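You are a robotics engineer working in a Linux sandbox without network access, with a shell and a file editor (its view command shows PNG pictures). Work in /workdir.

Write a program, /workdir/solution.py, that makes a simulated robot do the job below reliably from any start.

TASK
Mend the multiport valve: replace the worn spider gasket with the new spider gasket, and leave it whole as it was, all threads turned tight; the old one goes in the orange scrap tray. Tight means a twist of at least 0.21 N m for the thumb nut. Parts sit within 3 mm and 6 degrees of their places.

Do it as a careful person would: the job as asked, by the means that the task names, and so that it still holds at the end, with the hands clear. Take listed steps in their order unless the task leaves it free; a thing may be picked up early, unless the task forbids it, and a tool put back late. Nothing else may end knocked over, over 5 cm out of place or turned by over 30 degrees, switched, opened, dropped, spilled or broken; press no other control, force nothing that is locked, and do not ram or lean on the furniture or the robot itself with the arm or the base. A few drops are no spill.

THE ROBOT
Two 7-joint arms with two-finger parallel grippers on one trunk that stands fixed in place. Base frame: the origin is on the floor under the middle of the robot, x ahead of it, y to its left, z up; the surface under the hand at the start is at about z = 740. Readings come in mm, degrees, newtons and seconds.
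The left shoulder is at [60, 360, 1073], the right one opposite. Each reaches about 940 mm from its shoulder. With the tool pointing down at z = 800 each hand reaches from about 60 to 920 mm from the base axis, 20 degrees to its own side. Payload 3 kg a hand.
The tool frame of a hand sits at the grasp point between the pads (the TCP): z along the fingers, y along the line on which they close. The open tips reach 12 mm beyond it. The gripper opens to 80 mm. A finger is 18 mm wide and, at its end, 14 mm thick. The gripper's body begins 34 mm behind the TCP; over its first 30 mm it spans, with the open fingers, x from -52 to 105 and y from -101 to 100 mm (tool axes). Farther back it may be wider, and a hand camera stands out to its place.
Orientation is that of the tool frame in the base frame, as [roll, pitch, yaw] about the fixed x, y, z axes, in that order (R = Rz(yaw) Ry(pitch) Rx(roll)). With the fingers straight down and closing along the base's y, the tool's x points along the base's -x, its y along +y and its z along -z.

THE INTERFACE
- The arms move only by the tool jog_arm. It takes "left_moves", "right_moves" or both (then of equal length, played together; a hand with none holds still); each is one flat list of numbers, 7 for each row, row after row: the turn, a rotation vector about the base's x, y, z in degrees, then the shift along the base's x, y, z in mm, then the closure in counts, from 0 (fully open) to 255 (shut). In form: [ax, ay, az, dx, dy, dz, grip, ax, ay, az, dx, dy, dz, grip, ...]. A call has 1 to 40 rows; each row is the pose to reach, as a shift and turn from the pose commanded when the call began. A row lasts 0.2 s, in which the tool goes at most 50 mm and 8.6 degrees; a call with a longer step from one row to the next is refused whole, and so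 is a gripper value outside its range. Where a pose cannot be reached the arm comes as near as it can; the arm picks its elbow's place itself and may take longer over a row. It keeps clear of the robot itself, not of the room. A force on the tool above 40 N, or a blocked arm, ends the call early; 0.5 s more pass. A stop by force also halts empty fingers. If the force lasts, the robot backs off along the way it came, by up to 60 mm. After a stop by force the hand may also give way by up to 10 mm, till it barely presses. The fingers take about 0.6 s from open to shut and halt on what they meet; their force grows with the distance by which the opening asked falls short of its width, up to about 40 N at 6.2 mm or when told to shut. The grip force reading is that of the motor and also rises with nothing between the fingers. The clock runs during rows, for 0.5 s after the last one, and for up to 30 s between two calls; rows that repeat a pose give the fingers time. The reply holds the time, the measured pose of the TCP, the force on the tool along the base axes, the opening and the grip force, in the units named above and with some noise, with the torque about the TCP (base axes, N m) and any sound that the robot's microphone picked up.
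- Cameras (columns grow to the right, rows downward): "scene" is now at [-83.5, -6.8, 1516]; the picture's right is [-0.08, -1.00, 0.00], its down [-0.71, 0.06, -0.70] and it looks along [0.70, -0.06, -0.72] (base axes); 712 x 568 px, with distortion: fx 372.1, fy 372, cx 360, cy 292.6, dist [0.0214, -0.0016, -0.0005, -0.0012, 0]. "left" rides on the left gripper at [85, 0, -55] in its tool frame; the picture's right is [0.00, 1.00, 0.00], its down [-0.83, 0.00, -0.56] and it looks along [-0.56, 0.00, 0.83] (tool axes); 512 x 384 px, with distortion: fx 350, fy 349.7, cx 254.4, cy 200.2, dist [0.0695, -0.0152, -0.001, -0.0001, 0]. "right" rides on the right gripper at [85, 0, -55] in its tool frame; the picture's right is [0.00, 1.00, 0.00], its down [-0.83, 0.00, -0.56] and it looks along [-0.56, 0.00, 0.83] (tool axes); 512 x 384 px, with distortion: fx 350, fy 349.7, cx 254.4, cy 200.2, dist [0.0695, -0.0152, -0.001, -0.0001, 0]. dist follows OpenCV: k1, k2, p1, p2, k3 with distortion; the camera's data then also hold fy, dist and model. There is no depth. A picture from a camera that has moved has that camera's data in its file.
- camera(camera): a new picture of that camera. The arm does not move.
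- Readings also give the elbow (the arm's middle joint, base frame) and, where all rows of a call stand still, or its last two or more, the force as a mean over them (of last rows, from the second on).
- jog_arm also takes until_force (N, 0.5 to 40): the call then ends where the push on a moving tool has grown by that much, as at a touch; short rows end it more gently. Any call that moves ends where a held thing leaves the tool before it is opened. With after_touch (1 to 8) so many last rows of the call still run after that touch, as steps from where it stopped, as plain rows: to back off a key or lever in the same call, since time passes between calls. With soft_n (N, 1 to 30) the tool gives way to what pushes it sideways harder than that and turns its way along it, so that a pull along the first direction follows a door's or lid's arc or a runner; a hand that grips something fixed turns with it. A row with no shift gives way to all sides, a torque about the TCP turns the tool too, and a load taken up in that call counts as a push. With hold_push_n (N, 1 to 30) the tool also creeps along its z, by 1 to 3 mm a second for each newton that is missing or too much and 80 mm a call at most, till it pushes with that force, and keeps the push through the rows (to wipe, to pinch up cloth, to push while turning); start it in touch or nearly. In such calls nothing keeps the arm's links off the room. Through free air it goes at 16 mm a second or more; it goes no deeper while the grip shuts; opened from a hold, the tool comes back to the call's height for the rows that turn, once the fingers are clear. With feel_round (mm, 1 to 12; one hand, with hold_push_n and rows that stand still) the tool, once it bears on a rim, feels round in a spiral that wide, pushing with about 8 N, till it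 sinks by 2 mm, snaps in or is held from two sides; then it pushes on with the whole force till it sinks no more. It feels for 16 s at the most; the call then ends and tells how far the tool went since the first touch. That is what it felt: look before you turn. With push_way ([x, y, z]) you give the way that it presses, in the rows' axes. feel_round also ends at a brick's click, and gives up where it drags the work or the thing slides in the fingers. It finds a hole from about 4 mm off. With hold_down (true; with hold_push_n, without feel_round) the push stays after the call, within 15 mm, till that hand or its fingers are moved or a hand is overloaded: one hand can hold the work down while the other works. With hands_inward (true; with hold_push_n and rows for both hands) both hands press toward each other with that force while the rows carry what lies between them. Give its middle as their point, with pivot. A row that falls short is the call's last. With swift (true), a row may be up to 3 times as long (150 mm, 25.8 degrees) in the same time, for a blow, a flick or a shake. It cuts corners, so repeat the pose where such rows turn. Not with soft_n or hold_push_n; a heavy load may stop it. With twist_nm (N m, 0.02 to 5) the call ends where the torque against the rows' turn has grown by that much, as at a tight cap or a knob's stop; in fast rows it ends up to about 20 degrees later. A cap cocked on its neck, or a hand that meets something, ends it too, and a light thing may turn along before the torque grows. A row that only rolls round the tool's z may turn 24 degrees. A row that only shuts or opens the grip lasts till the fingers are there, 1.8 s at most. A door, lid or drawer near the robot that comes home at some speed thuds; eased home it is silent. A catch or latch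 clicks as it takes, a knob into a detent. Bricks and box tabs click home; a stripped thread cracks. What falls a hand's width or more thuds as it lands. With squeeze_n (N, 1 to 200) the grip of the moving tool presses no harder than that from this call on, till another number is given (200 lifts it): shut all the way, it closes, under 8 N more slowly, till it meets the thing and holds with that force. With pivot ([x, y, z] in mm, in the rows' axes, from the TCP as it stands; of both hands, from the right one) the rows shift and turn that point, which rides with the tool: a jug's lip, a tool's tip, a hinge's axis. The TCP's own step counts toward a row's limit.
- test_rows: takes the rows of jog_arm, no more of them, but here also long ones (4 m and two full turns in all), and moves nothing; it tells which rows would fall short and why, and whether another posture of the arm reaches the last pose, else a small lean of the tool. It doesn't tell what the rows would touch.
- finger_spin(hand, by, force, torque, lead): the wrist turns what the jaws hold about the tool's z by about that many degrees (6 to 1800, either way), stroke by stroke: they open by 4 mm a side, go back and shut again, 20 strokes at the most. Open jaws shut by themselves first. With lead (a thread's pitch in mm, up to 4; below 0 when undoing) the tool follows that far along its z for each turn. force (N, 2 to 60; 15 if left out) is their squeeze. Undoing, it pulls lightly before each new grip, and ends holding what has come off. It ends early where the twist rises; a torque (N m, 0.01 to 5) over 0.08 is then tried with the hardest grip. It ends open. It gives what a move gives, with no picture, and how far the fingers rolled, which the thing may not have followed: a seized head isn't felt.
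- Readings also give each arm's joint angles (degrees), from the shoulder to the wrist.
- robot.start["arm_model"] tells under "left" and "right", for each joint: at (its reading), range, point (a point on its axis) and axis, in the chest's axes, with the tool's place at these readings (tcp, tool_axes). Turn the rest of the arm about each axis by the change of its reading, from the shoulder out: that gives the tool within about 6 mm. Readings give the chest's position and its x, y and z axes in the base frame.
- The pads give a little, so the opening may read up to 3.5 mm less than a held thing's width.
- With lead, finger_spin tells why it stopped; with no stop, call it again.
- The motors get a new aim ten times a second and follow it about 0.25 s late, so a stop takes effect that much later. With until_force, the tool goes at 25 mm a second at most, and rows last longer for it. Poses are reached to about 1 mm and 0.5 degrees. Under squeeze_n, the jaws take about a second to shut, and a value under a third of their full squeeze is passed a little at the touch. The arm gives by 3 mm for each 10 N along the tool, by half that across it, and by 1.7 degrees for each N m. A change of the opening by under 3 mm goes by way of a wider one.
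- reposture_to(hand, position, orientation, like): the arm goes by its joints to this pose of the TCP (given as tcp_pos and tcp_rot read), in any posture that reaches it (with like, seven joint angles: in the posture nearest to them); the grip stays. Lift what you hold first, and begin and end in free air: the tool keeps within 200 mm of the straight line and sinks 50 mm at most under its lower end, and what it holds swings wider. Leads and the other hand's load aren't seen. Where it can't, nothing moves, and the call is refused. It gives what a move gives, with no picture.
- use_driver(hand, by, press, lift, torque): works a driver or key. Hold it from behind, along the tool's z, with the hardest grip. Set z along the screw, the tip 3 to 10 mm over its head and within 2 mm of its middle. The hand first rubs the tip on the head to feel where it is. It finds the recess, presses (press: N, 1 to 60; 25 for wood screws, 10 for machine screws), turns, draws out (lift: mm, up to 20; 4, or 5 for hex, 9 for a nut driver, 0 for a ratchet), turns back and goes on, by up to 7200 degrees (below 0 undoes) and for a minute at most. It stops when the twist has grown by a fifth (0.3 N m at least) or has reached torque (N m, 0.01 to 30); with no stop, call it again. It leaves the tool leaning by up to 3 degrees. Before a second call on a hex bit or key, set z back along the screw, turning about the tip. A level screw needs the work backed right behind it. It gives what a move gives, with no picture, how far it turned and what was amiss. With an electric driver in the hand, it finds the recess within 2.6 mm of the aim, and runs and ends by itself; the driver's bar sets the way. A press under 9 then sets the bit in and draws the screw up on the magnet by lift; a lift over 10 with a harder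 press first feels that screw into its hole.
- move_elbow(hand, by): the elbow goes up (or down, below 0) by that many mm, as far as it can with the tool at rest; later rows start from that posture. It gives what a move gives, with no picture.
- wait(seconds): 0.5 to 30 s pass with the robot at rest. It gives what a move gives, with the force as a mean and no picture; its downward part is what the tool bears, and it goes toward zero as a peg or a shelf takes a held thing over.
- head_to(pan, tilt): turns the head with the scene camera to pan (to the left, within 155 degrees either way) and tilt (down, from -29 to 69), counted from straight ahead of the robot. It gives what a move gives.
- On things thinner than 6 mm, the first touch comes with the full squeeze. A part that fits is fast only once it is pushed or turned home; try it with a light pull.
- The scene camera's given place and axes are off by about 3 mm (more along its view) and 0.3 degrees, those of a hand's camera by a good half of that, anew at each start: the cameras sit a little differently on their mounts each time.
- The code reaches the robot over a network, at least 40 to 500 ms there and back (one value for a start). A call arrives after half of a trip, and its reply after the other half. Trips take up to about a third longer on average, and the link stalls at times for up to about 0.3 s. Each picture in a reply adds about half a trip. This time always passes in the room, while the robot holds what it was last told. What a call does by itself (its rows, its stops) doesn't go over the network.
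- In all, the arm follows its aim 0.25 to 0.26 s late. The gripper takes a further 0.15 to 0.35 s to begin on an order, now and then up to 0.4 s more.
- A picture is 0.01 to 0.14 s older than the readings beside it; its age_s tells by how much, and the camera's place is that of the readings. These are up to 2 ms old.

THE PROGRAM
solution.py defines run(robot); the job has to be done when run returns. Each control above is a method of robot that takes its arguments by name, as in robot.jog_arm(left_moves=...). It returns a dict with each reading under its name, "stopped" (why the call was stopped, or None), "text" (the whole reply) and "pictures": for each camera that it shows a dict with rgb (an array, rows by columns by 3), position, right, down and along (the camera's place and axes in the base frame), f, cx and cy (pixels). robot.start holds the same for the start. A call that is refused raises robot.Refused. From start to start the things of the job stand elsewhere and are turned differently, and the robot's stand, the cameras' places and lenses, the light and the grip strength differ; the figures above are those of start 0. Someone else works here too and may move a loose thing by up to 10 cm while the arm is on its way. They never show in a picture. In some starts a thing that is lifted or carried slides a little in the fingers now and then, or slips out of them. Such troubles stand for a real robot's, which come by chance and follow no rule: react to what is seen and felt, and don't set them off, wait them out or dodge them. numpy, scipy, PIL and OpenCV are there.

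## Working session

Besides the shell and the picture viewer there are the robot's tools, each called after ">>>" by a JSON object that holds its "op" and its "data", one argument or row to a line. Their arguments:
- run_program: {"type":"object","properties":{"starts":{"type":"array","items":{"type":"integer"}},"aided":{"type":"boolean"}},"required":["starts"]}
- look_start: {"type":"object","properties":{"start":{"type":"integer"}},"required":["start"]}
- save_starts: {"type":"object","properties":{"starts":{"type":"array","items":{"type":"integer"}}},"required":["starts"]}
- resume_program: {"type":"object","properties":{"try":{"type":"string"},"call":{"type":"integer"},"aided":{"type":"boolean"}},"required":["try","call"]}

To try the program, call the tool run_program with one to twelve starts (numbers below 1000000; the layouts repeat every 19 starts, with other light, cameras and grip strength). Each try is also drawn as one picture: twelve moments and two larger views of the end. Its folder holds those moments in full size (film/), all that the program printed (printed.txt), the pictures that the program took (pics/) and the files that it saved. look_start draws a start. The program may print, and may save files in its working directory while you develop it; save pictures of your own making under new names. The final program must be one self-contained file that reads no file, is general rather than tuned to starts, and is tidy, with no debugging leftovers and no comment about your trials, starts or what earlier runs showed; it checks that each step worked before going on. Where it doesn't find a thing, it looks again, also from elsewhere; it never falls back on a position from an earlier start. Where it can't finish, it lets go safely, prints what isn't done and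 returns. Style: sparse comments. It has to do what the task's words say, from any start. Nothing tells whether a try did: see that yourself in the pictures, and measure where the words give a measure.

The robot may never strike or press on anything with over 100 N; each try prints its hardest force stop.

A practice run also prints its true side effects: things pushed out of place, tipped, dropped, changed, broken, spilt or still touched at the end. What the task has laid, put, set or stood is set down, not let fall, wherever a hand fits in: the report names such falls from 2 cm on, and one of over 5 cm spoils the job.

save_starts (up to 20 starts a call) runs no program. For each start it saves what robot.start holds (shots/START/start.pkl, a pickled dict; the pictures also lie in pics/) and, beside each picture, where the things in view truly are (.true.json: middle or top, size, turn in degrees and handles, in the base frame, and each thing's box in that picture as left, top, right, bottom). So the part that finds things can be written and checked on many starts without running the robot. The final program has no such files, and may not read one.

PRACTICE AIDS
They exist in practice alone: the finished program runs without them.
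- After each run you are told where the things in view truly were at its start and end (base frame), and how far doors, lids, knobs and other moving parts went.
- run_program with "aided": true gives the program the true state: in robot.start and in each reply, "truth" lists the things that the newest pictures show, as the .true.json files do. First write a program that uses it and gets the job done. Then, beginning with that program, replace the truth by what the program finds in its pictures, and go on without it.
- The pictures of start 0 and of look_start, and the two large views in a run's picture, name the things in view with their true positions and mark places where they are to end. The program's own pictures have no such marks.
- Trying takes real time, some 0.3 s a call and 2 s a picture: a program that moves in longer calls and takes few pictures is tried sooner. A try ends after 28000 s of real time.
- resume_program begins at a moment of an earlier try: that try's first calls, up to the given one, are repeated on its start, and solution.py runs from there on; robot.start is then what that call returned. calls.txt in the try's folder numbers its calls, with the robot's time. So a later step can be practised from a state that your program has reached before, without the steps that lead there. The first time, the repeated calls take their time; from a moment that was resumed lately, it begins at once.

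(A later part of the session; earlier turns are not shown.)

```bash
cd /workdir; cat dev/e8.py; echo ------; cat dev/e7.py; echo -----; cat dev/e6.py; echo ----; cat dev/v6.py; echo ----; cat dev/v8.py; echo ---; cat dev/v7.py; echo ---; cat dev/v9.py
```

```text
def run(robot):
    a=Arm(robot,'right'); Z=lambda z: np.array([0,0,z*1.])
    t=[o for o in robot.start['truth'] if o['name']=='valve cover'][0]['centre']
    V=np.array([round((t[0]-16)/10)*10,round(t[1]/10)*10,0.])
    N=V+pol(92,-125)
    def ny():
        r=robot.camera(camera='right')
        return [o['yaw'] for o in r['truth'] if o['name']=='thumb nut' and np.hypot(*(o['centre']-N)[:2])<5]
    def mz(n=4):
        return [robot.wait(seconds=.5)['right_moment'][2] for i in range(n)]
    a.go(N+Z(950),60,0,w=41); a.go(N+Z(871),step=20)
    a.width(0); log('## grip',a.last['right_grasp_force'],ny())
    a.go(yaw=120,astep=10); a.width(41); a.go(yaw=120); log('## loosened',ny())
    for tq in (.1,.21,.3,.4,.55):
        r=robot.finger_spin(hand='right',by=120,lead=1.25,force=40,torque=tq); a.note(r); a.sync(); a.grip=125
        log('## spin',tq,ny(),r['text'].split('\n')[-3:])
    for sp in (2,8,20):
        a.go(N+Z(871),100,0,w=41,astep=20); a.width(0); a.go(yaw=60,astep=sp); m=[a.M[2]]+mz(); a.width(41); log('## forced',sp,ny(),m)
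    for sp,tw in ((3,.15),(3,.3),(10,.3),(20,.15)):
        a.go(N+Z(871),60,0,w=41,astep=20); a.width(0); a.go(yaw=160,astep=20); a.width(41); y0=ny(); a.width(0)
        r=a.go(yaw=20,astep=max(sp,3.5),twist_nm=tw); m=[a.M[2]]+mz(); a.width(41); log('## twist',sp,tw,y0,'turned',round(160-a.yaw),ny(),m)
------
def run(robot):
    a=Arm(robot,'right'); V=np.array([680.,-110,0]); Z=lambda z: np.array([0,0,z*1.])
    N=V+pol(92,-125)
    a.go(N+Z(867),200,0,astep=23); a.width(0)
    r=a.go(N+Z(866.5),-60,0,astep=12,twist_nm=.1); log('yaw',a.yaw); a.pic('nut')
    for k in range(40):
        a.go(yaw=a.yaw-3,hold=3); log('yaw',round(a.yaw,1),'Mz',a.M[2])
        if abs(a.M[2])>.4: break
    a.pic('nut')
    a.width(41); a.pic('nut')
    a.go(yaw=120,astep=23); a.width(0)
    for k in range(12):
        a.go(yaw=a.yaw-.5,hold=3); log('yaw',round(a.yaw,1),'Mz',a.M[2])
        if abs(a.M[2])>.45: break
    a.width(41); a.pic('nut')
    a.go(yaw=120,astep=23); a.width(0)
    a.go(yaw=100,astep=1,twist_nm=.3); log('yaw',round(a.yaw,1),'Mz',a.M[2]); a.go(hold=4)
    a.width(41); a.pic('nut')
    a.spin=robot.finger_spin(hand='right',by=90,lead=1.25,force=40,torque=.3); a.note(a.spin); a.pic('nut')
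-----
def run(robot):
    a=Arm(robot,'right'); b=Arm(robot,'left'); V=np.array([680.,-110,0]); Z=lambda z: np.array([0,0,z*1.])
    a.home()
    g=V+pol(32,144)
    b.go([600,100,1000],-36,0,w=18); b.go(g+Z(900)); b.go(g+Z(830),step=20); b.pic('worn')
    b.go(g+Z(812.5),step=3,until_force=4); b.pic()
    b.width(0); b.pic('worn')
    b.rel([0,0,12],step=2,hold=3); b.pic('worn')
    b.go(g+Z(900),step=15); b.pic('worn')
    t=np.array([700,290,0])+pol(32,180)
    b.go(t+Z(900),0); b.go(t+Z(765),step=25); b.pic('worn'); b.rel([0,0,-12],step=2,until_force=3); b.width(18); b.rel([0,0,100]); b.pic('worn')
    b.home()
    a.width(80)
    a.look(V+Z(800),200,0,0); a.look(V+Z(800),160,0,-25); a.look(V+Z(800),160,36,0); robot.camera(camera='scene')
    g=np.array([660,-496,0])+pol(32,186)
    a.rel([0,0,60],lean=0)
    a.go(g+Z(900),6,0,w=18); a.pic('new'); a.go(g+Z(790),step=20); a.go(g+Z(772.5),step=3,until_force=4); a.pic(); a.width(0); a.pic('new')
    a.go(g+Z(900),step=15); a.pic('new')
    g=V+pol(32,216)
    a.go(g+Z(900),36); a.pic('new'); a.go(g+Z(845),step=20); a.pic('new')
    a.go(g+Z(809),step=2,until_force=4); a.pic('new'); a.width(18); a.rel([0,0,80]); a.pic('new')
    a.width(80); a.look(V+Z(800),200,0,0); a.look(V+Z(800),160,0,-25,['new'])
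    # rotor
    g=np.array([812,-349,0])
    a.go([a.p[0],a.p[1],940],lean=0); a.go(g+Z(930)-[60,0,0],0,0,w=30); a.pic('rotor'); a.go(g+Z(850),step=20); a.go(g+Z(814),step=3,until_force=4); a.width(0); a.pic('rotor')
    a.go(g+Z(940),step=15); a.go(V+Z(940)); a.pic('rotor'); a.go(V+Z(910),step=15); a.go(V+Z(876),step=2,until_force=4); a.pic('rotor'); a.width(30); a.go(V+Z(950)); a.pic('rotor','spring')
    g=np.array([639.6,98,0])
    a.go(g+Z(950),w=62); a.pic('cover'); a.go(g+Z(810),step=25); a.go(g+Z(781),step=3,until_force=4); a.width(0); a.pic('cover')
    a.go(g+Z(945),step=15); a.go(V+Z(945)); a.pic('cover'); a.go(V+Z(915),step=10); a.pic('cover','rotor');  a.go(V+Z(864),step=2,until_force=5); a.pic('cover','rotor')
    if a.pos[2]>872: return
    a.width(62); a.go(V+Z(950)); a.pic('cover','rotor')
    g=np.array([572,-401,0])
    a.go(g+Z(950),w=45); a.go(g+Z(800)); a.go(g+Z(771),step=3,until_force=4); a.width(0); a.pic('nut')
    N=V+pol(92,-125)
    a.go(g+Z(930)); a.go(N+Z(930),60); a.go(N+Z(886),step=15); a.pic('nut'); a.go(N+Z(868),step=1,until_force=4); a.pic('nut')
----
exec(open('/workdir/dev/t.py').read())
m,vs0=cal0()
P=lambda n,w=80,r='010': LV(f'/workdir/runs/{r}_start0/pics/{n:03d}_right.png',m,w)
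def handle(hw=13,lw=9.5,l0=7,l1=21,end=-104.5,pw=6.5,tip=31.5,p0=14,h1=24):
    return (bar(-100,-16,lw,l0,l1,'red')+bar(-8,8,hw,1,h1,'red',gap=2)+[sides([(end,6),(end,-6)],2,l1,'red',gap=1.5),sides([(14,-pw),(tip,0),(14,pw)],p0,h1,'red',gap=2)]
      +[arc(6,1,h1,'red',(hw-6,s*(hw-6),0),span=sorted((s*20,s*90)),gap=2) for s in (-1,1)])
Hm=lambda V: pose_at([*V,877.5])@nudge([0,0,0,0,-3,0])
data=[(cal15(s)[1][:4]+cal15(s)[1][-3:],Hm(VV[s])) for s in (5,12,17)]+[(vs0,Hm(VV[0]))]
hb=tune(handle,dict(hw=13,lw=9.5,l0=7,l1=21,end=-104.5,pw=6.5,tip=31.5,p0=14,h1=24),data,[.3,.3,.3,.3,.3,1],iters=3)
ims=[]
for vs,T in data:
    T,q=fit(vs,handle(**hb),T,[3,3,3,3,3,3]); print(show(T),q); ims.append(draw(vs[1],[(handle(**hb),T)],1.2))
def gasket(ro=62,ri=55,sw=3.2,rh=13,hole=5,h=7):
    out=[arc(ro,0,h,'cool'),arc(hole,0,h,'cool',inward=True)]
    for a in range(0,360,72):
        out+=bar(16,52,sw,0,h,'cool',a)+[arc(ri,0,h,'cool',span=(a+7,a+65),inward=True),arc(rh,0,h,'cool',span=(a+20,a+52))]
    return out
data=[]
for s in (5,12,17,9):
    run=f'015_start{s}'; M=cal15(s)[0]
    for n,t in truths(run).items():
        if n==4: g=[o for o in t['truth'] if 'new' in o['name']][0]
    ns=(6,8) if s in (5,17) else (20,22)
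    vs=[RV(run,n,M) for n in ns]; T0=pose_at([*g['centre'][:2],760],g['yaw']+90)
    T,q=fit(vs,gasket(),T0,[3,3,3,.1,.1,3]); print(g['centre'],g['yaw']+90,show(T),q); data.append((vs,T))
gb=tune(gasket,dict(ro=62,ri=55,sw=3.2,rh=13,hole=5,h=7),data,[1,1,1,.1,.1,1],iters=2,d=.3)
for vs,T in data:
    T,q=fit(vs,gasket(**gb),T,[3,3,3,.1,.1,3]); print(show(T),q)
ims.append(draw(vs[1],[(gasket(**gb),T)],1.2))
def rotor(r=62,h=12,x0=-22,y0=12,x1=-47.5,y1=23.5,x2=-53,w1=20):
    return [arc(r,0,h,'pale'),sides([(x0,-y0),(x0,y0),(x1,y1),(x2,0),(x1,-y1),(x0,-y0)],h,w1,'blue',gap=2)]
data=[([P(252,30),P(256,18)],pose_at([812,-349,740])),([P(262,18),P(265,30)],pose_at([680,-110,807],-3))]
for i,(vs,T) in enumerate(data):
    T,q=fit(vs,rotor(),T,[3,3,.3,.1,.1,3]); print(show(T),q); data[i]=(vs,T)
rb=tune(rotor,dict(r=62,h=12,x0=-22,y0=12,x1=-47.5,y1=23.5,x2=-53,w1=20),data,[1,1,.3,.1,.1,1],iters=3)
for vs,T in data:
    T,q=fit(vs,rotor(**rb),T,[3,3,3,.1,.1,3]); print(show(T),q); ims+=[draw(v,[(rotor(**rb),T)],1.2) for v in vs]
grid(ims,3)
----
exec(open('/workdir/dev/t.py').read())
m,vs0=cal0()
P=lambda n,w=80,r='010': LV(f'/workdir/runs/{r}_start0/pics/{n:03d}_right.png',m,w)
def inhand(v,model,grip,slack):
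    T0=v.tool@inv(grip); best=None
    for dx,dz,dp in [(0,0,0),(5,0,0),(-5,0,0),(0,6,0),(0,-6,0),(0,0,7),(0,0,-7)]:
        T,q=fit([v],model,v.tool@nudge([dx,0,dz,0,dp,0])@inv(grip),slack,v.tool,reaches=(20,12,7,4,2.5,2.5))
        if best is None or q>best[1]+.05: best=T,q
    T,q=best; D=inv(v.tool)@T@grip
    print(os.path.basename(v.name),'slide',D[:3,3],Rotation.from_matrix(D[:3,:3]).as_rotvec(degrees=True),'q',round(q,2),show(T)); return T
ims=[]
S=[3,.5,3,.5,3,.5]
for s in (5,12,17,9):
    M=cal15(s)[0]; run=f'015_start{s}'
    for n in (38,40,42,56):
        v=RV(run,n,M); T=inhand(v,HANDLE_HELD,inv(nudge([0,0,0,0,-3,0]))@tool_at([0,0,14.5]),S)
    ims.append(draw(v,[(HANDLE_HELD,T)],.9))
for n in (232,234,236,238): v=P(n,6); T=inhand(v,GASKET,tool_at([-32,0,12.5]),S); ims.append(draw(v,[(GASKET,T)],.9))
for n in (256,259,262): v=P(n,18); T=inhand(v,ROTOR,tool_at([0,0,74]),[3,1,3,1,3,3])
ims.append(draw(v,[(ROTOR,T)],.9))
for n in (272,275,277,279):
    v=P(n,43); T=inhand(v,COVER,tool_at([0,0,41]),[3,.5,3,.5,3,3])
    if n<277: ims.append(draw(v,[(COVER,T)],.9))
for n in (288,292,294):
    v=P(n,29); T=inhand(v,NUT_HELD,tool_at([0,0,31]),[3,.5,3,.5,3,.01])
    if n<294: ims.append(draw(v,[(NUT_HELD,T)],.9))
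for v,model,g in ((P(268,62),COVER,[650,90,740]),(P(252,30),ROTOR,[800,-340,740]),(P(227,18),NUT,[572,-401,740])):
    c=search(v,model,pose_at(g),100,range(0,360,6) if model is not NUT else [0],1.5,2); T,q=fit([v],model,c[0][0],[4,4,.5,.3,.3,4]); print(c[0][1],c[1][1],show(T),q); ims.append(draw(v,[(model,T)],.9))
grid(ims,4)
---
exec(open('/workdir/dev/t.py').read())
ims=[]
for s in (5,12,17,9):
    v=RV(f'015_start{s}',4)
    t={o['name']:o for j in truths(f'015_start{s}').values() for o in j['truth']}
    c=search(v,LEAFLET,pose_at([VV[s][0]+200,VV[s][1],740]),300,range(-40,41,4),4,2)
    T,q=fit([v],LEAFLET,c[0][0],[8,8,.5,.01,8,5],reaches=(5,3,2.5))
    print(c[0][1],c[1][1],show(T),q,t['leaflet'])
    ims.append(draw(v,[(LEAFLET,T)],1,False)[130:430,60:660])
    centre=np.array([VV[s][0],0,740.])
    warm,seen=v.overhead('warm',centre,850,5); red,_=v.overhead('red',centre,850,5)
    k=170; ring=[polar(150,a)[:2]+[0,VV[s][1]] for a in range(90,271,5)]; ij=(np.array(ring)/5).round().astype(int)+k
    w0,r0=np.median(warm[ij[:,1],ij[:,0]]),np.median(red[ij[:,1],ij[:,0]])
    bare=seen&(warm>.5*w0)&(red<r0+.15)
    ims.append(cv2.cvtColor(cv2.resize((bare.T[::-1,::-1]*255).astype(np.uint8)[85:255],(600,300)),8))
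grid(ims,2)
---
exec(open('/workdir/dev/t.py').read())
m,vs0=cal0()
P=lambda n,w=80,r='010': LV(f'/workdir/runs/{r}_start0/pics/{n:03d}_right.png',m,w)
def nut(r=15,h0=20.5,rs=9,s0=0): return [arc(r, h0, 33.8, 'blue', gap=1), Rod(rs, 0.5, 11, 'warm'), arc(rs, s0, None, 'warm', gap=0.7)]
data=[([v],v.tool@inv(tool_at([0,0,31.3]))) for v in (P(288,29),P(292,29))]
ims=[draw(v[0],[(nut(),T)],3.5,False)[:600,620:1220] for v,T in data]
v=P(275,43); ims.append(plane(v,v.tool@inv(tool_at([0,0,41]))@pose_at([-52+.89,0,21.6]),30,10,gridstep=5))
grid(ims,3)
```

View /workdir/start0/pics/000_scene.png

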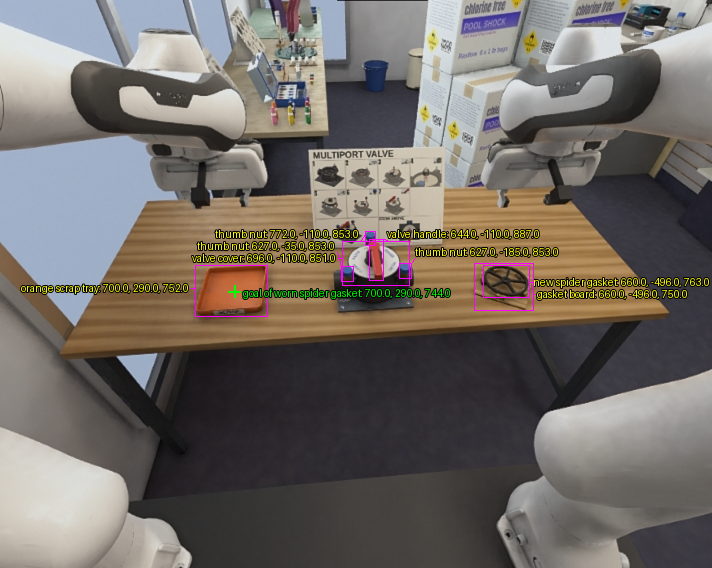

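```bash
cd /workdir; ls runs/010_start0 runs/010_start0/film; cut -c1-230 runs/010_start0/log.txt | head -150
```

```text
runs/010_start0:
calls.txt
film
film.png
log.txt
pics
printed.txt
solution.py

runs/010_start0/film:
00_371s.png
01_393s.png
02_393s.png
03_415s.png
04_437s.png
05_458s.png
06_458s.png
07_483s.png
08_511s.png
09_540s.png
10_540s.png
11_551s.png
r go t 420.6 p [671.9, -131.7, 980.2] r [-179.9, 0.0, -110.3] F [0.0, -0.3, -0.8] M [-0.01, 0.01, 0.01] w 80.0 g 0.0 j7 -43.9
r go t 423.7 p [379.9, -479.3, 1020.1] r [180.0, -0.1, 179.6] F [0.2, 0.1, -0.8] M [0.0, 0.01, 0.0] w 80.0 g 0.0 j7 -20.2
l go t 425.8 p [599.8, 99.5, 998.6] r [179.8, 0.1, 144.1] F [-0.1, 1.1, -0.8] M [0.01, 0.02, 0.06] w 18.5 g 0.1 j7 -8.0
l go t 427.6 p [652.8, -91.2, 898.4] r [179.7, -0.1, 144.1] F [0.2, 0.6, 1.4] M [-0.02, -0.03, -0.02] w 18.5 g 0.1 j7 6.2
l go t 429.0 p [653.6, -91.0, 830.1] r [179.8, 0.1, 144.1] F [0.6, -0.7, 0.2] M [-0.02, -0.01, -0.02] w 18.5 g 0.1 j7 6.5
   T worn spider gasket [681.0, -110.0, 804.0] yaw -90.0 tilt 0 [800.0, 807.0]
l go t 431.0 p [653.7, -91.1, 812.2] r [179.8, 0.1, 144.1] F [0.6, 0.2, -0.6] M [0.02, 0.01, 0.01] w 18.5 g 0.1 j7 6.6
l grip t 432.2 p [653.6, -91.1, 812.2] r [179.8, 0.1, 144.1] F [0.1, 1.2, 0.0] M [0.01, -0.02, -0.01] w 6.0 g 40.4 j7 6.6
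   T worn spider gasket [681.0, -110.0, 804.0] yaw -90.0 tilt 0 [800.0, 807.0]
l go t 434.9 p [653.9, -91.9, 824.5] r [179.8, 0.1, 144.1] F [-0.5, -0.5, -0.7] M [0.04, 0.02, -0.01] w 6.0 g 40.1 j7 6.5
   T worn spider gasket [681.0, -111.0, 816.0] yaw -90.0 tilt 0 [812.0, 819.0]
l go t 436.9 p [653.3, -91.0, 899.8] r [179.8, 0.1, 144.1] F [0.0, -0.5, 0.0] M [0.01, 0.0, -0.03] w 6.0 g 40.0 j7 6.1
   T worn spider gasket [680.0, -110.0, 891.0] yaw -90.0 tilt 0 [887.0, 894.0]
l go t 439.6 p [667.9, 289.9, 899.8] r [179.9, -0.1, 179.8] F [0.5, -0.6, 0.4] M [0.08, 0.03, 0.01] w 6.0 g 39.5 j7 6.6
l go t 441.5 p [668.4, 290.7, 764.3] r [179.8, -0.1, 179.9] F [0.4, -0.4, 0.4] M [-0.02, 0.02, -0.02] w 6.0 g 39.8 j7 6.9
   T worn spider gasket [701.0, 291.0, 756.0] yaw -54.0 tilt 0 [752.0, 759.0]
l go t 443.4 p [668.5, 289.7, 756.2] r [179.8, 0.0, 179.9] F [-0.2, 0.1, -0.2] M [0.01, -0.01, 0.02] w 6.0 g 40.2 j7 7.0
     >> stopped in row 6 (left hand): the force on the tool changed by as much as was asked; the commanded pose now lies on the row's line, as far along as the tool got
l grip t 444.7 p [668.5, 290.0, 756.5] r [-179.7, -0.1, 179.9] F [-0.8, -0.1, -0.3] M [-0.05, -0.02, 0.02] w 18.1 g 0.1 j7 6.5
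l go t 445.9 p [665.9, 288.7, 856.8] r [-179.7, -0.1, 179.9] F [-0.4, -0.2, 0.1] M [-0.01, 0.02, 0.0] w 18.1 g 0.0 j7 6.6
   T worn spider gasket [701.0, 290.0, 747.0] yaw -54.0 tilt 0 [744.0, 751.0]
l go t 447.5 p [667.7, 288.6, 980.2] r [-179.7, -0.1, 179.9] F [0.7, -0.1, -0.5] M [0.02, 0.01, -0.01] w 18.1 g 0.2 j7 6.5
l go t 450.0 p [378.2, 480.1, 1019.8] r [-179.6, 0.1, 179.9] F [0.2, -1.3, 0.4] M [0.0, 0.02, 0.05] w 18.1 g 0.1 j7 -14.7
r grip t 450.8 p [379.8, -479.3, 1020.4] r [-179.9, -0.2, 179.7] F [0.3, 0.0, -0.4] M [0.02, 0.01, -0.01] w 80.0 g 0.1 j7 -20.3
r go t 453.8 p [652.2, -107.9, 911.9] r [-179.8, -0.4, 179.7] F [0.1, 0.7, 0.2] M [0.01, -0.01, -0.01] w 80.0 g 0.1 j7 31.7
r go t 455.6 p [708.1, -108.2, 872.9] r [-179.7, -25.3, 179.7] F [-0.3, -0.3, -1.2] M [-0.02, 0.01, 0.03] w 80.0 g 0.2 j7 23.9
r go t 457.6 p [675.1, -111.9, 877.9] r [-179.7, -0.3, -144.1] F [0.3, -0.1, 0.4] M [0.01, 0.01, 0.02] w 80.0 g 0.0 j7 -1.0
r go t 459.0 p [676.0, -112.3, 938.2] r [-179.8, -0.4, -144.4] F [-0.1, -0.8, -0.4] M [-0.01, 0.0, 0.02] w 80.0 g 0.1 j7 -2.8
r go t 461.6 p [625.4, -498.6, 901.9] r [179.9, 0.0, -174.2] F [0.3, 0.8, -0.5] M [-0.02, -0.02, -0.03] w 18.1 g 0.1 j7 -14.0
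   T new spider gasket [660.0, -496.0, 763.0] yaw -120.0 tilt 0 [760.0, 767.0]
r go t 463.6 p [627.6, -498.6, 790.8] r [-179.9, -0.1, -174.2] F [0.3, 0.5, 1.3] M [0.0, 0.01, 0.01] w 18.1 g 0.1 j7 -10.3
r go t 465.4 p [626.9, -498.6, 772.6] r [-179.9, -0.1, -174.2] F [0.4, 0.3, 0.5] M [-0.01, -0.01, -0.04] w 18.1 g 0.1 j7 -9.8
r grip t 466.8 p [626.9, -498.6, 772.9] r [-179.8, -0.1, -174.2] F [-0.7, 0.3, 0.4] M [-0.03, -0.02, 0.0] w 6.1 g 39.8 j7 -9.7
   T new spider gasket [660.0, -496.0, 764.0] yaw -120.0 tilt 0 [760.0, 767.0]
r go t 469.4 p [627.7, -498.5, 900.7] r [-180.0, -0.1, -174.2] F [-0.2, -0.8, -0.2] M [0.04, 0.01, -0.03] w 6.0 g 40.2 j7 -14.1
   T new spider gasket [661.0, -496.0, 891.0] yaw -120.0 tilt 1 [887.0, 896.0]
r go t 472.2 p [654.1, -128.9, 901.1] r [-179.8, -0.2, -144.3] F [0.5, -0.4, -0.6] M [0.0, 0.01, 0.0] w 6.0 g 40.0 j7 -2.7
   T new spider gasket [681.0, -110.0, 891.0] yaw -90.0 tilt 1 [887.0, 896.0]
r go t 473.6 p [652.7, -128.9, 844.4] r [-179.8, -0.1, -144.3] F [-0.2, 0.6, 0.0] M [-0.01, 0.02, 0.0] w 6.0 g 39.9 j7 -0.8
   T new spider gasket [680.0, -110.0, 835.0] yaw -90.0 tilt 1 [830.0, 840.0]
r go t 477.7 p [653.7, -128.1, 817.3] r [-179.8, -0.1, -144.4] F [-0.7, -1.1, 0.9] M [-0.01, -0.02, 0.04] w 6.0 g 39.9 j7 0.1
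     >> stopped in row 16 (right hand): the force on the tool changed by as much as was asked; the commanded pose now lies on the row's line, as far along as the tool got
   T new spider gasket [681.0, -109.0, 808.0] yaw -90.0 tilt 1 [803.0, 813.0]
r grip t 479.2 p [653.7, -128.1, 817.3] r [-179.8, -0.1, -144.4] F [0.1, -0.4, -0.6] M [0.0, 0.02, -0.03] w 17.8 g 0.1 j7 0.1
r go t 480.2 p [652.9, -127.4, 895.8] r [179.9, -0.3, -144.4] F [-0.6, -0.3, -0.8] M [-0.01, -0.01, 0.01] w 17.8 g 0.1 j7 -2.9
   T new spider gasket [681.0, -110.0, 804.0] yaw -90.0 tilt 0 [800.0, 807.0]
r grip t 481.6 p [652.9, -127.3, 896.0] r [179.9, -0.3, -144.4] F [0.1, 0.2, 0.4] M [-0.02, -0.02, -0.04] w 80.1 g 0.2 j7 -2.9
r go t 483.2 p [652.1, -110.2, 911.0] r [179.7, -0.3, 179.6] F [-1.0, 0.0, -0.9] M [-0.01, 0.03, 0.01] w 80.1 g 0.1 j7 31.0
r go t 484.9 p [707.1, -109.9, 871.6] r [179.6, -25.2, -179.9] F [0.6, -0.9, -1.1] M [0.0, 0.01, 0.01] w 80.1 g 0.0 j7 23.4
   T new spider gasket [681.0, -110.0, 804.0] yaw -90.0 tilt 0 [800.0, 807.0]
r go t 486.5 p [708.4, -110.8, 939.9] r [179.9, 0.0, 180.0] F [1.2, 0.7, -0.1] M [-0.01, 0.03, -0.02] w 80.1 g 0.1 j7 28.2
r go t 489.3 p [752.6, -348.9, 928.2] r [179.9, 0.0, -179.9] F [0.1, 0.2, -0.5] M [-0.02, -0.01, -0.02] w 30.0 g 0.1 j7 7.0
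   T valve rotor [811.0, -349.0, 782.0] yaw -90.0 tilt 0 [740.0, 823.0]
r go t 491.9 p [812.0, -349.1, 849.4] r [179.9, 0.0, -179.9] F [-0.7, 0.2, -0.2] M [-0.02, 0.03, 0.01] w 30.0 g 0.0 j7 6.6
r go t 494.9 p [811.5, -349.4, 813.7] r [179.9, 0.0, -179.9] F [0.2, -0.5, -0.4] M [-0.02, -0.02, -0.02] w 30.0 g 0.0 j7 6.7
r grip t 496.1 p [811.5, -349.5, 813.8] r [180.0, 0.0, -179.9] F [0.1, -0.3, -0.3] M [0.0, 0.01, -0.03] w 17.2 g 39.9 j7 6.7
   T valve rotor [811.0, -349.0, 782.0] yaw -90.0 tilt 0 [740.0, 823.0]
r go t 498.9 p [811.8, -348.9, 939.6] r [179.9, -0.3, -179.9] F [-0.2, -0.1, -1.9] M [0.04, -0.01, 0.0] w 17.2 g 40.3 j7 5.6
r go t 501.1 p [680.2, -109.8, 938.4] r [179.8, -0.3, -179.9] F [-0.1, 0.0, -1.3] M [0.0, 0.0, 0.0] w 17.0 g 39.8 j7 28.9
   T valve rotor [680.0, -110.0, 904.0] yaw -93.0 tilt 0 [862.0, 946.0]
r go t 502.3 p [679.1, -109.9, 908.6] r [179.9, -0.2, -179.9] F [-0.1, -0.8, -2.0] M [0.02, 0.01, -0.01] w 17.0 g 40.2 j7 29.5
r go t 506.0 p [680.7, -110.0, 883.4] r [179.9, -0.3, -179.9] F [0.2, -0.4, -1.7] M [-0.03, 0.03, 0.02] w 17.0 g 40.0 j7 29.9
     >> stopped in row 15 (right hand): the force on the tool changed by as much as was asked; the commanded pose now lies on the row's line, as far along as the tool got
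   T valve rotor [680.0, -110.0, 849.0] yaw -93.0 tilt 0 [807.0, 891.0]
r grip t 507.5 p [680.8, -110.0, 883.8] r [179.9, -0.3, -179.9] F [0.6, -0.5, 0.0] M [0.02, -0.01, 0.0] w 29.6 g 0.0 j7 29.9
r go t 508.5 p [679.3, -109.9, 950.2] r [179.9, -0.2, -179.9] F [0.8, -0.4, 0.1] M [0.01, -0.01, 0.04] w 29.6 g 0.0 j7 28.5
   T valve rotor [681.0, -110.0, 849.0] yaw -93.0 tilt 0 [807.0, 891.0]
   T coil spring [681.0, -110.0, 831.0] yaw -93.0 tilt 0 [819.0, 843.0]
r go t 510.5 p [637.9, 96.6, 950.0] r [-180.0, -0.2, -180.0] F [0.7, 0.5, 0.5] M [0.02, 0.05, -0.02] w 61.5 g 0.0 j7 45.5
   T valve cover [656.0, 98.0, 763.0] yaw -90.0 tilt 0 [740.0, 787.0]
r go t 512.6 p [638.4, 97.8, 810.7] r [179.9, -0.2, -179.9] F [0.5, -0.5, 0.1] M [0.0, -0.02, 0.01] w 61.5 g 0.0 j7 47.2
r go t 515.2 p [638.6, 97.9, 781.6] r [179.9, -0.2, -179.9] F [-0.3, -0.2, 0.3] M [0.0, -0.01, -0.01] w 61.5 g 0.2 j7 47.3
r grip t 516.9 p [638.5, 97.8, 781.1] r [179.9, -0.2, -179.9] F [-1.3, -0.6, 3.5] M [-0.39, 0.24, -0.03] w 43.8 g 39.6 j7 47.3
   T valve cover [656.0, 98.0, 764.0] yaw -90.0 tilt 0 [740.0, 787.0]
r go t 520.0 p [639.1, 97.9, 945.0] r [179.9, -0.3, -179.9] F [-0.5, 0.1, -1.9] M [0.0, -0.02, 0.0] w 43.8 g 39.9 j7 45.3
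r go t 521.9 p [678.3, -110.0, 944.6] r [179.8, -0.3, -179.8] F [1.1, -0.1, -2.1] M [-0.04, 0.0, -0.02] w 43.8 g 40.1 j7 28.5
   T valve cover [695.0, -110.0, 927.0] yaw -90.0 tilt 0 [903.0, 951.0]
r go t 523.3 p [678.7, -109.7, 914.8] r [179.9, -0.2, -179.9] F [-0.3, 0.7, -2.5] M [0.01, -0.02, -0.03] w 43.8 g 40.2 j7 29.2
   T valve rotor [681.0, -110.0, 849.0] yaw -93.0 tilt 0 [807.0, 891.0]
   T valve cover [696.0, -110.0, 898.0] yaw -90.0 tilt 0 [874.0, 921.0]
r go t 529.4 p [680.0, -109.7, 869.0] r [179.9, -0.2, -179.9] F [-0.3, 0.1, 0.9] M [-0.05, -0.18, -0.06] w 43.8 g 40.2 j7 30.0
     >> stopped in row 26 (right hand): the force on the tool changed by as much as was asked; the commanded pose now lies on the row's line, as far along as the tool got
   T valve rotor [680.0, -110.0, 849.0] yaw -93.0 tilt 0 [807.0, 891.0]
   T valve cover [697.0, -110.0, 852.0] yaw -90.0 tilt 0 [828.0, 875.0]
r grip t 530.9 p [679.8, -110.7, 868.9] r [179.9, -0.2, -179.9] F [-0.2, -0.5, 0.2] M [0.03, 0.0, 0.03] w 61.9 g 0.0 j7 29.9
r go t 532.1 p [678.3, -111.1, 949.7] r [179.9, -0.2, -179.9] F [0.5, -1.2, 0.9] M [0.03, 0.02, -0.01] w 61.9 g 0.0 j7 28.2
   T valve rotor [680.0, -110.0, 849.0] yaw -93.0 tilt 0 [807.0, 891.0]
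   T valve cover [697.0, -110.0, 851.0] yaw -90.0 tilt 0 [828.0, 875.0]
r go t 535.3 p [571.3, -400.9, 949.8] r [-180.0, -0.2, -179.9] F [0.0, 0.7, -0.2] M [-0.03, -0.06, -0.01] w 44.8 g 0.1 j7 -4.0
r go t 537.4 p [570.6, -400.6, 799.1] r [179.9, -0.2, -179.9] F [0.6, -1.0, -0.1] M [0.01, 0.02, 0.0] w 44.8 g 0.1 j7 0.5
r go t 540.1 p [571.4, -401.8, 770.6] r [179.9, -0.2, -179.9] F [0.1, 0.2, 0.4] M [0.01, -0.03, 0.01] w 44.8 g 0.1 j7 1.1
r grip t 541.8 p [571.4, -401.7, 770.7] r [179.9, -0.2, -179.9] F [0.1, -0.6, 0.6] M [0.01, 0.01, -0.01] w 28.3 g 39.5 j7 1.2
   T thumb nut [570.0, -600.0, 757.0] yaw -85.0 tilt 0 [740.0, 774.0]
   T thumb nut [620.0, -648.0, 757.0] yaw -105.0 tilt 0 [740.0, 774.0]
   T thumb nut [572.0, -402.0, 757.0] yaw 43.0 tilt 0 [740.0, 774.0]
r go t 543.4 p [572.2, -400.8, 929.3] r [-180.0, -0.2, -179.9] F [-0.3, 0.3, -0.1] M [0.03, -0.01, 0.0] w 28.3 g 39.5 j7 -3.4
r go t 545.6 p [626.1, -185.2, 929.7] r [-179.6, 0.0, -120.2] F [0.2, -0.2, 0.4] M [0.0, -0.03, 0.02] w 28.3 g 39.9 j7 -35.0
r go t 546.9 p [626.0, -185.8, 884.7] r [-179.8, 0.0, -119.8] F [-0.3, 0.7, 0.1] M [0.02, 0.02, 0.01] w 28.3 g 40.0 j7 -33.6
   T thumb nut [570.0, -600.0, 757.0] yaw -85.0 tilt 0 [740.0, 774.0]
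   T thumb nut [620.0, -648.0, 757.0] yaw -105.0 tilt 0 [740.0, 774.0]
   T thumb nut [627.0, -185.0, 871.0] yaw 103.0 tilt 0 [854.0, 888.0]
r go t 550.4 p [626.6, -186.4, 874.6] r [-179.8, 0.0, -119.8] F [1.5, -0.3, -0.3] M [0.02, 0.02, 0.01] w 28.3 g 40.0 j7 -33.2
     >> stopped in row 14 (right hand): the force on the tool changed by as much as was asked; the commanded pose now lies on the row's line, as far along as the tool got
   T thumb nut [570.0, -600.0, 757.0] yaw -85.0 tilt 0 [740.0, 774.0]
   T thumb nut [620.0, -648.0, 757.0] yaw -105.0 tilt 0 [740.0, 774.0]
   T thumb nut [627.0, -185.0, 860.0] yaw 103.0 tilt 0 [843.0, 877.0]
```

```bash
cd /workdir; cat dev/mont.py; ls runs/010_start0/pics | tr '\n' ' '; python3 - <<'E'
import cv2,numpy as np,glob
fs=[glob.glob(f'/workdir/runs/010_start0/pics/{n:03d}_*.png')[0] for n in (227,234,238,252,256,262,265,268,275,279,288,294)]
ims=[cv2.imread(f)[::-1,::-1] for f in fs]
cv2.imwrite('dev/m.png',np.vstack([np.hstack(ims[i:i+4]) for i in (0,4,8)]))
E
```

```text
import sys,cv2,numpy as np
# usage: mont.py out cols scale rot files...
out,cols,sc,rot=sys.argv[1],int(sys.argv[2]),float(sys.argv[3]),int(sys.argv[4])
ims=[]
for f in sys.argv[5:]:
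    im=cv2.imread(f)
    if rot: im=im[::-1,::-1]
    im=cv2.resize(im,None,fx=sc,fy=sc,interpolation=cv2.INTER_CUBIC if sc>1 else cv2.INTER_AREA)
    if ims: im=cv2.resize(im,ims[0].shape[1::-1])
    cv2.putText(im,'/'.join(f.split('/')[-3::2])[-34:],(4,14),0,0.45,(0,255,255),1)
    ims.append(im)
while len(ims)%cols: ims.append(np.zeros_like(ims[0]))
cv2.imwrite(out,np.vstack([np.hstack(ims[i:i+cols]) for i in range(0,len(ims),cols)]))
192_right.json 192_right.png 198_left.json 198_left.png 200_left.json 200_left.png 202_left.json 202_left.png 204_left.json 204_left.png 207_left.json 207_left.png 210_left.json 210_left.png 214_left.json 214_left.png 219_right.json 219_right.png 221_right.json 221_right.png 223_right.json 223_right.png 224_scene.json 224_scene.png 227_right.json 227_right.png 230_right.json 230_right.png 232_right.json 232_right.png 234_right.json 234_right.png 236_right.json 236_right.png 238_right.json 238_right.png 240_right.json 240_right.png 243_right.json 243_right.png 247_right.json 247_right.png 249_right.json 249_right.png 252_right.json 252_right.png 256_right.json 256_right.png 259_right.json 259_right.png 262_right.json 262_right.png 265_right.json 265_right.png 268_right.json 268_right.png 272_right.json 272_right.png 275_right.json 275_right.png 277_right.json 277_right.png 279_right.json 279_right.png 282_right.json 282_right.png 288_right.json 288_right.png 292_right.json 292_right.png 294_right.json 294_right.png 
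```

View /workdir/dev/m.png

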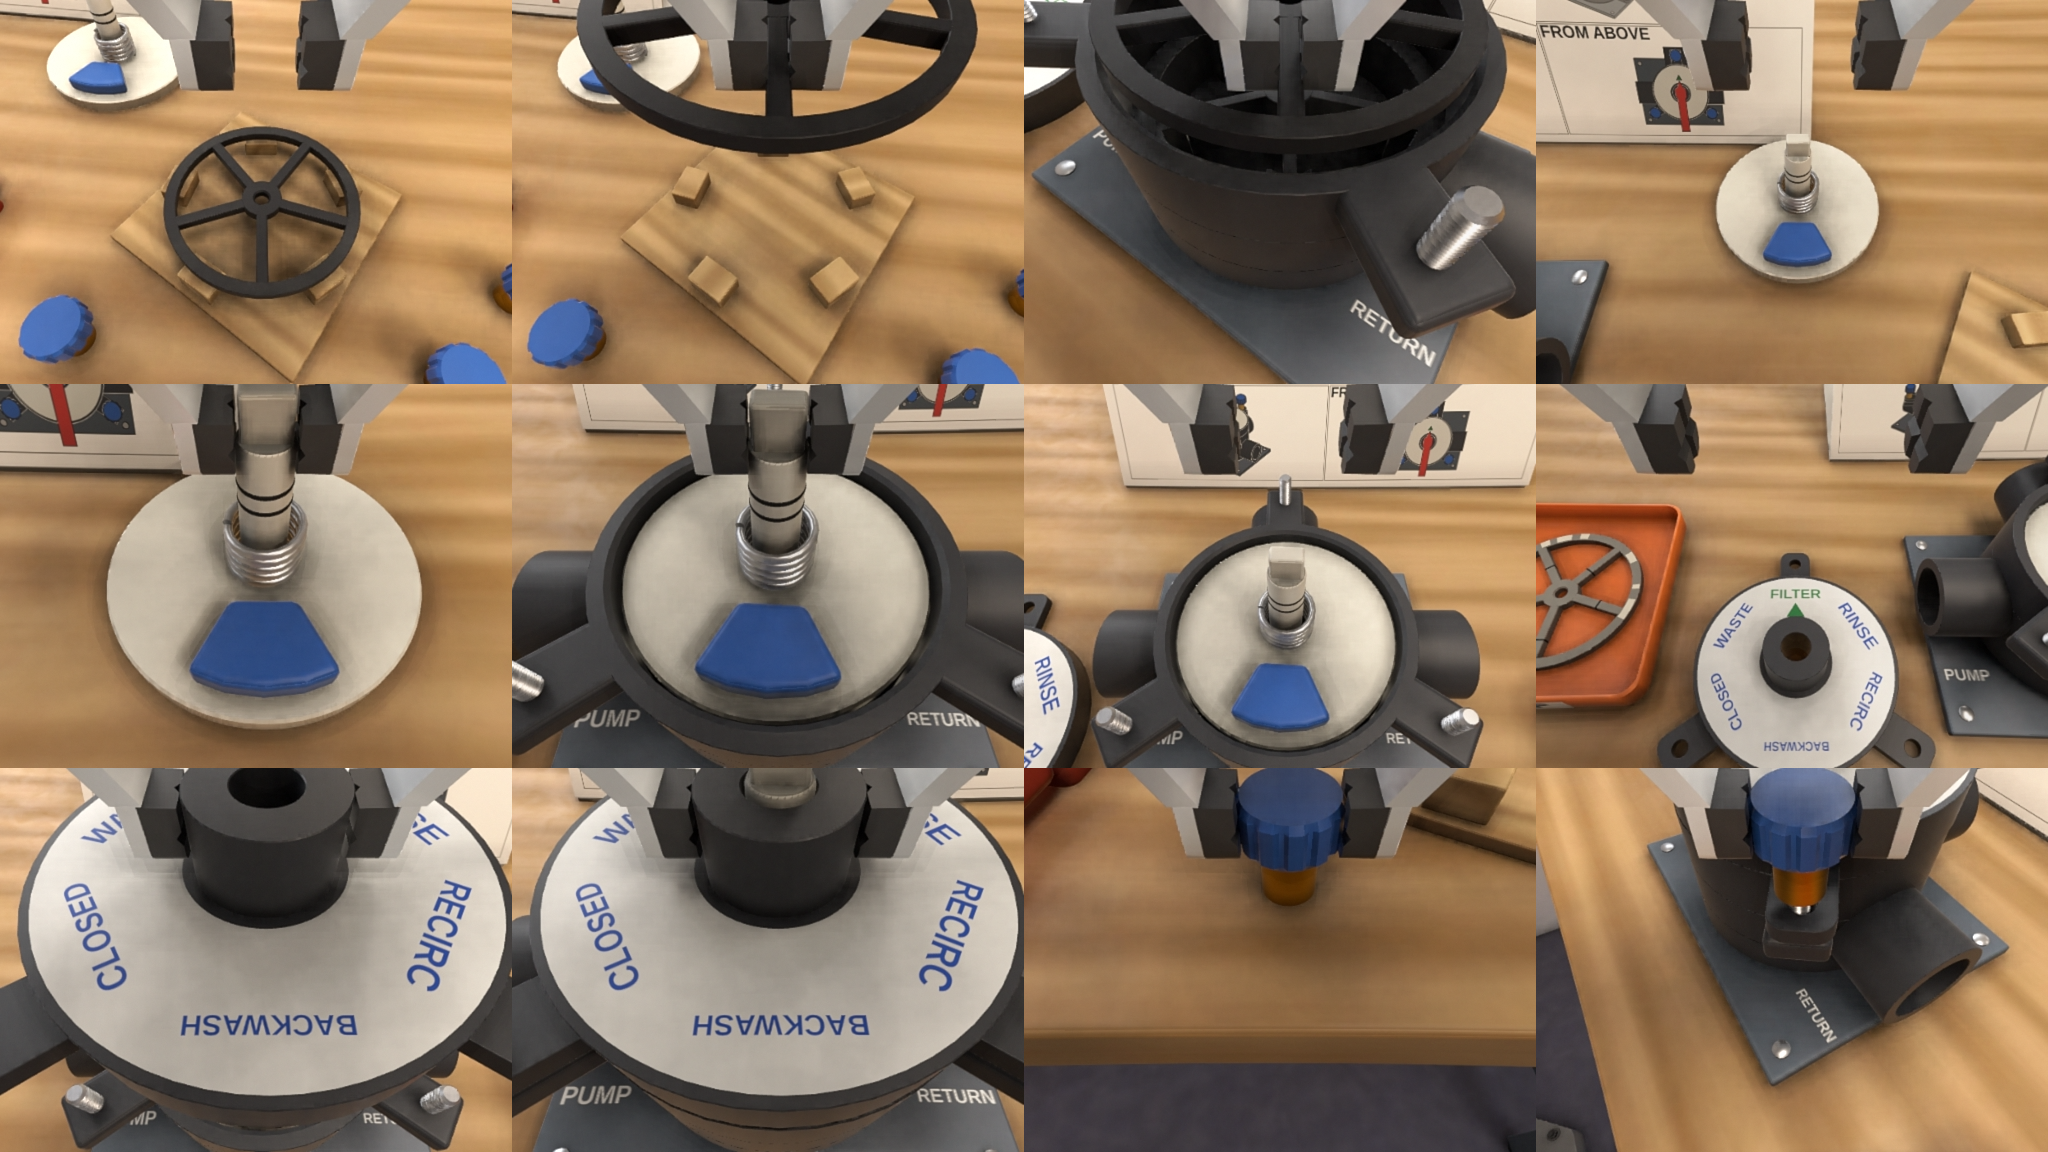

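```bash
cd /workdir; ls runs/002_start0/pics | grep png | tr '\n' ' '; python3 - <<'E'
import cv2,numpy as np,glob
fs=sorted(glob.glob('/workdir/runs/002_start0/pics/*right.png'))[:12]
ims=[cv2.imread(f)[::-1,::-1] for f in fs]
while len(ims)%4: ims.append(ims[0]*0)
cv2.imwrite('dev/m.png',np.vstack([np.hstack(ims[i:i+4]) for i in range(0,len(ims),4)]))
E
cat shots/0/pics/*scene.true.json | head -c 3000
```

```text
000_left.png 000_right.png 000_scene.png 002_right.png 004_right.png 007_right.png 009_right.png 011_right.png 014_right.png 016_right.png 019_right.png 021_right.png 024_right.png 026_right.png 028_right.png {"time_s": 0.0, "things": [{"name": "new spider gasket", "centre": [660.0, -496.0, 763.0], "size": [124.0, 124.0, 7.0], "yaw": -120.0, "tilt": 0, "foot_top_z": [760.0, 767.0], "box": [483, 265, 529, 297]}, {"name": "valve cover", "centre": [696.0, -110.0, 851.0], "size": [187.0, 177.0, 47.0], "yaw": -90.0, "tilt": 0, "foot_top_z": [828.0, 875.0], "box": [342, 241, 409, 285]}, {"name": "valve handle", "centre": [644.0, -110.0, 887.0], "size": [26.0, 136.0, 24.0], "yaw": -90.0, "tilt": 3, "foot_top_z": [872.0, 903.0], "box": [369, 239, 383, 280]}, {"name": "thumb nut", "centre": [772.0, -110.0, 853.0], "size": [30.0, 30.0, 34.0], "yaw": -90.0, "tilt": 0, "foot_top_z": [836.0, 870.0], "box": [365, 231, 375, 245]}, {"name": "thumb nut", "centre": [627.0, -35.0, 853.0], "size": [30.0, 30.0, 34.0], "yaw": -90.0, "tilt": 0, "foot_top_z": [836.0, 870.0], "box": [341, 266, 353, 281]}, {"name": "thumb nut", "centre": [627.0, -185.0, 853.0], "size": [30.0, 30.0, 34.0], "yaw": -90.0, "tilt": 0, "foot_top_z": [836.0, 870.0], "box": [399, 263, 411, 278]}, {"name": "scrap", "top": [700.0, 290.0, 744.0], "size": [169.0, 169.0], "yaw": -90.0}, {"name": "orange scrap tray",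 "centre": [700.0, 290.0, 752.0], "size": [175.0, 175.0, 25.0], "yaw": -90.0, "tilt": 0, "foot_top_z": [740.0, 765.0], "box": [195, 265, 267, 316]}, {"name": "gasket board", "centre": [660.0, -496.0, 750.0], "size": [144.0, 144.0, 20.0], "yaw": -120.0, "tilt": 0, "foot_top_z": [740.0, 760.0], "box": [474, 263, 533, 310]}]}
```

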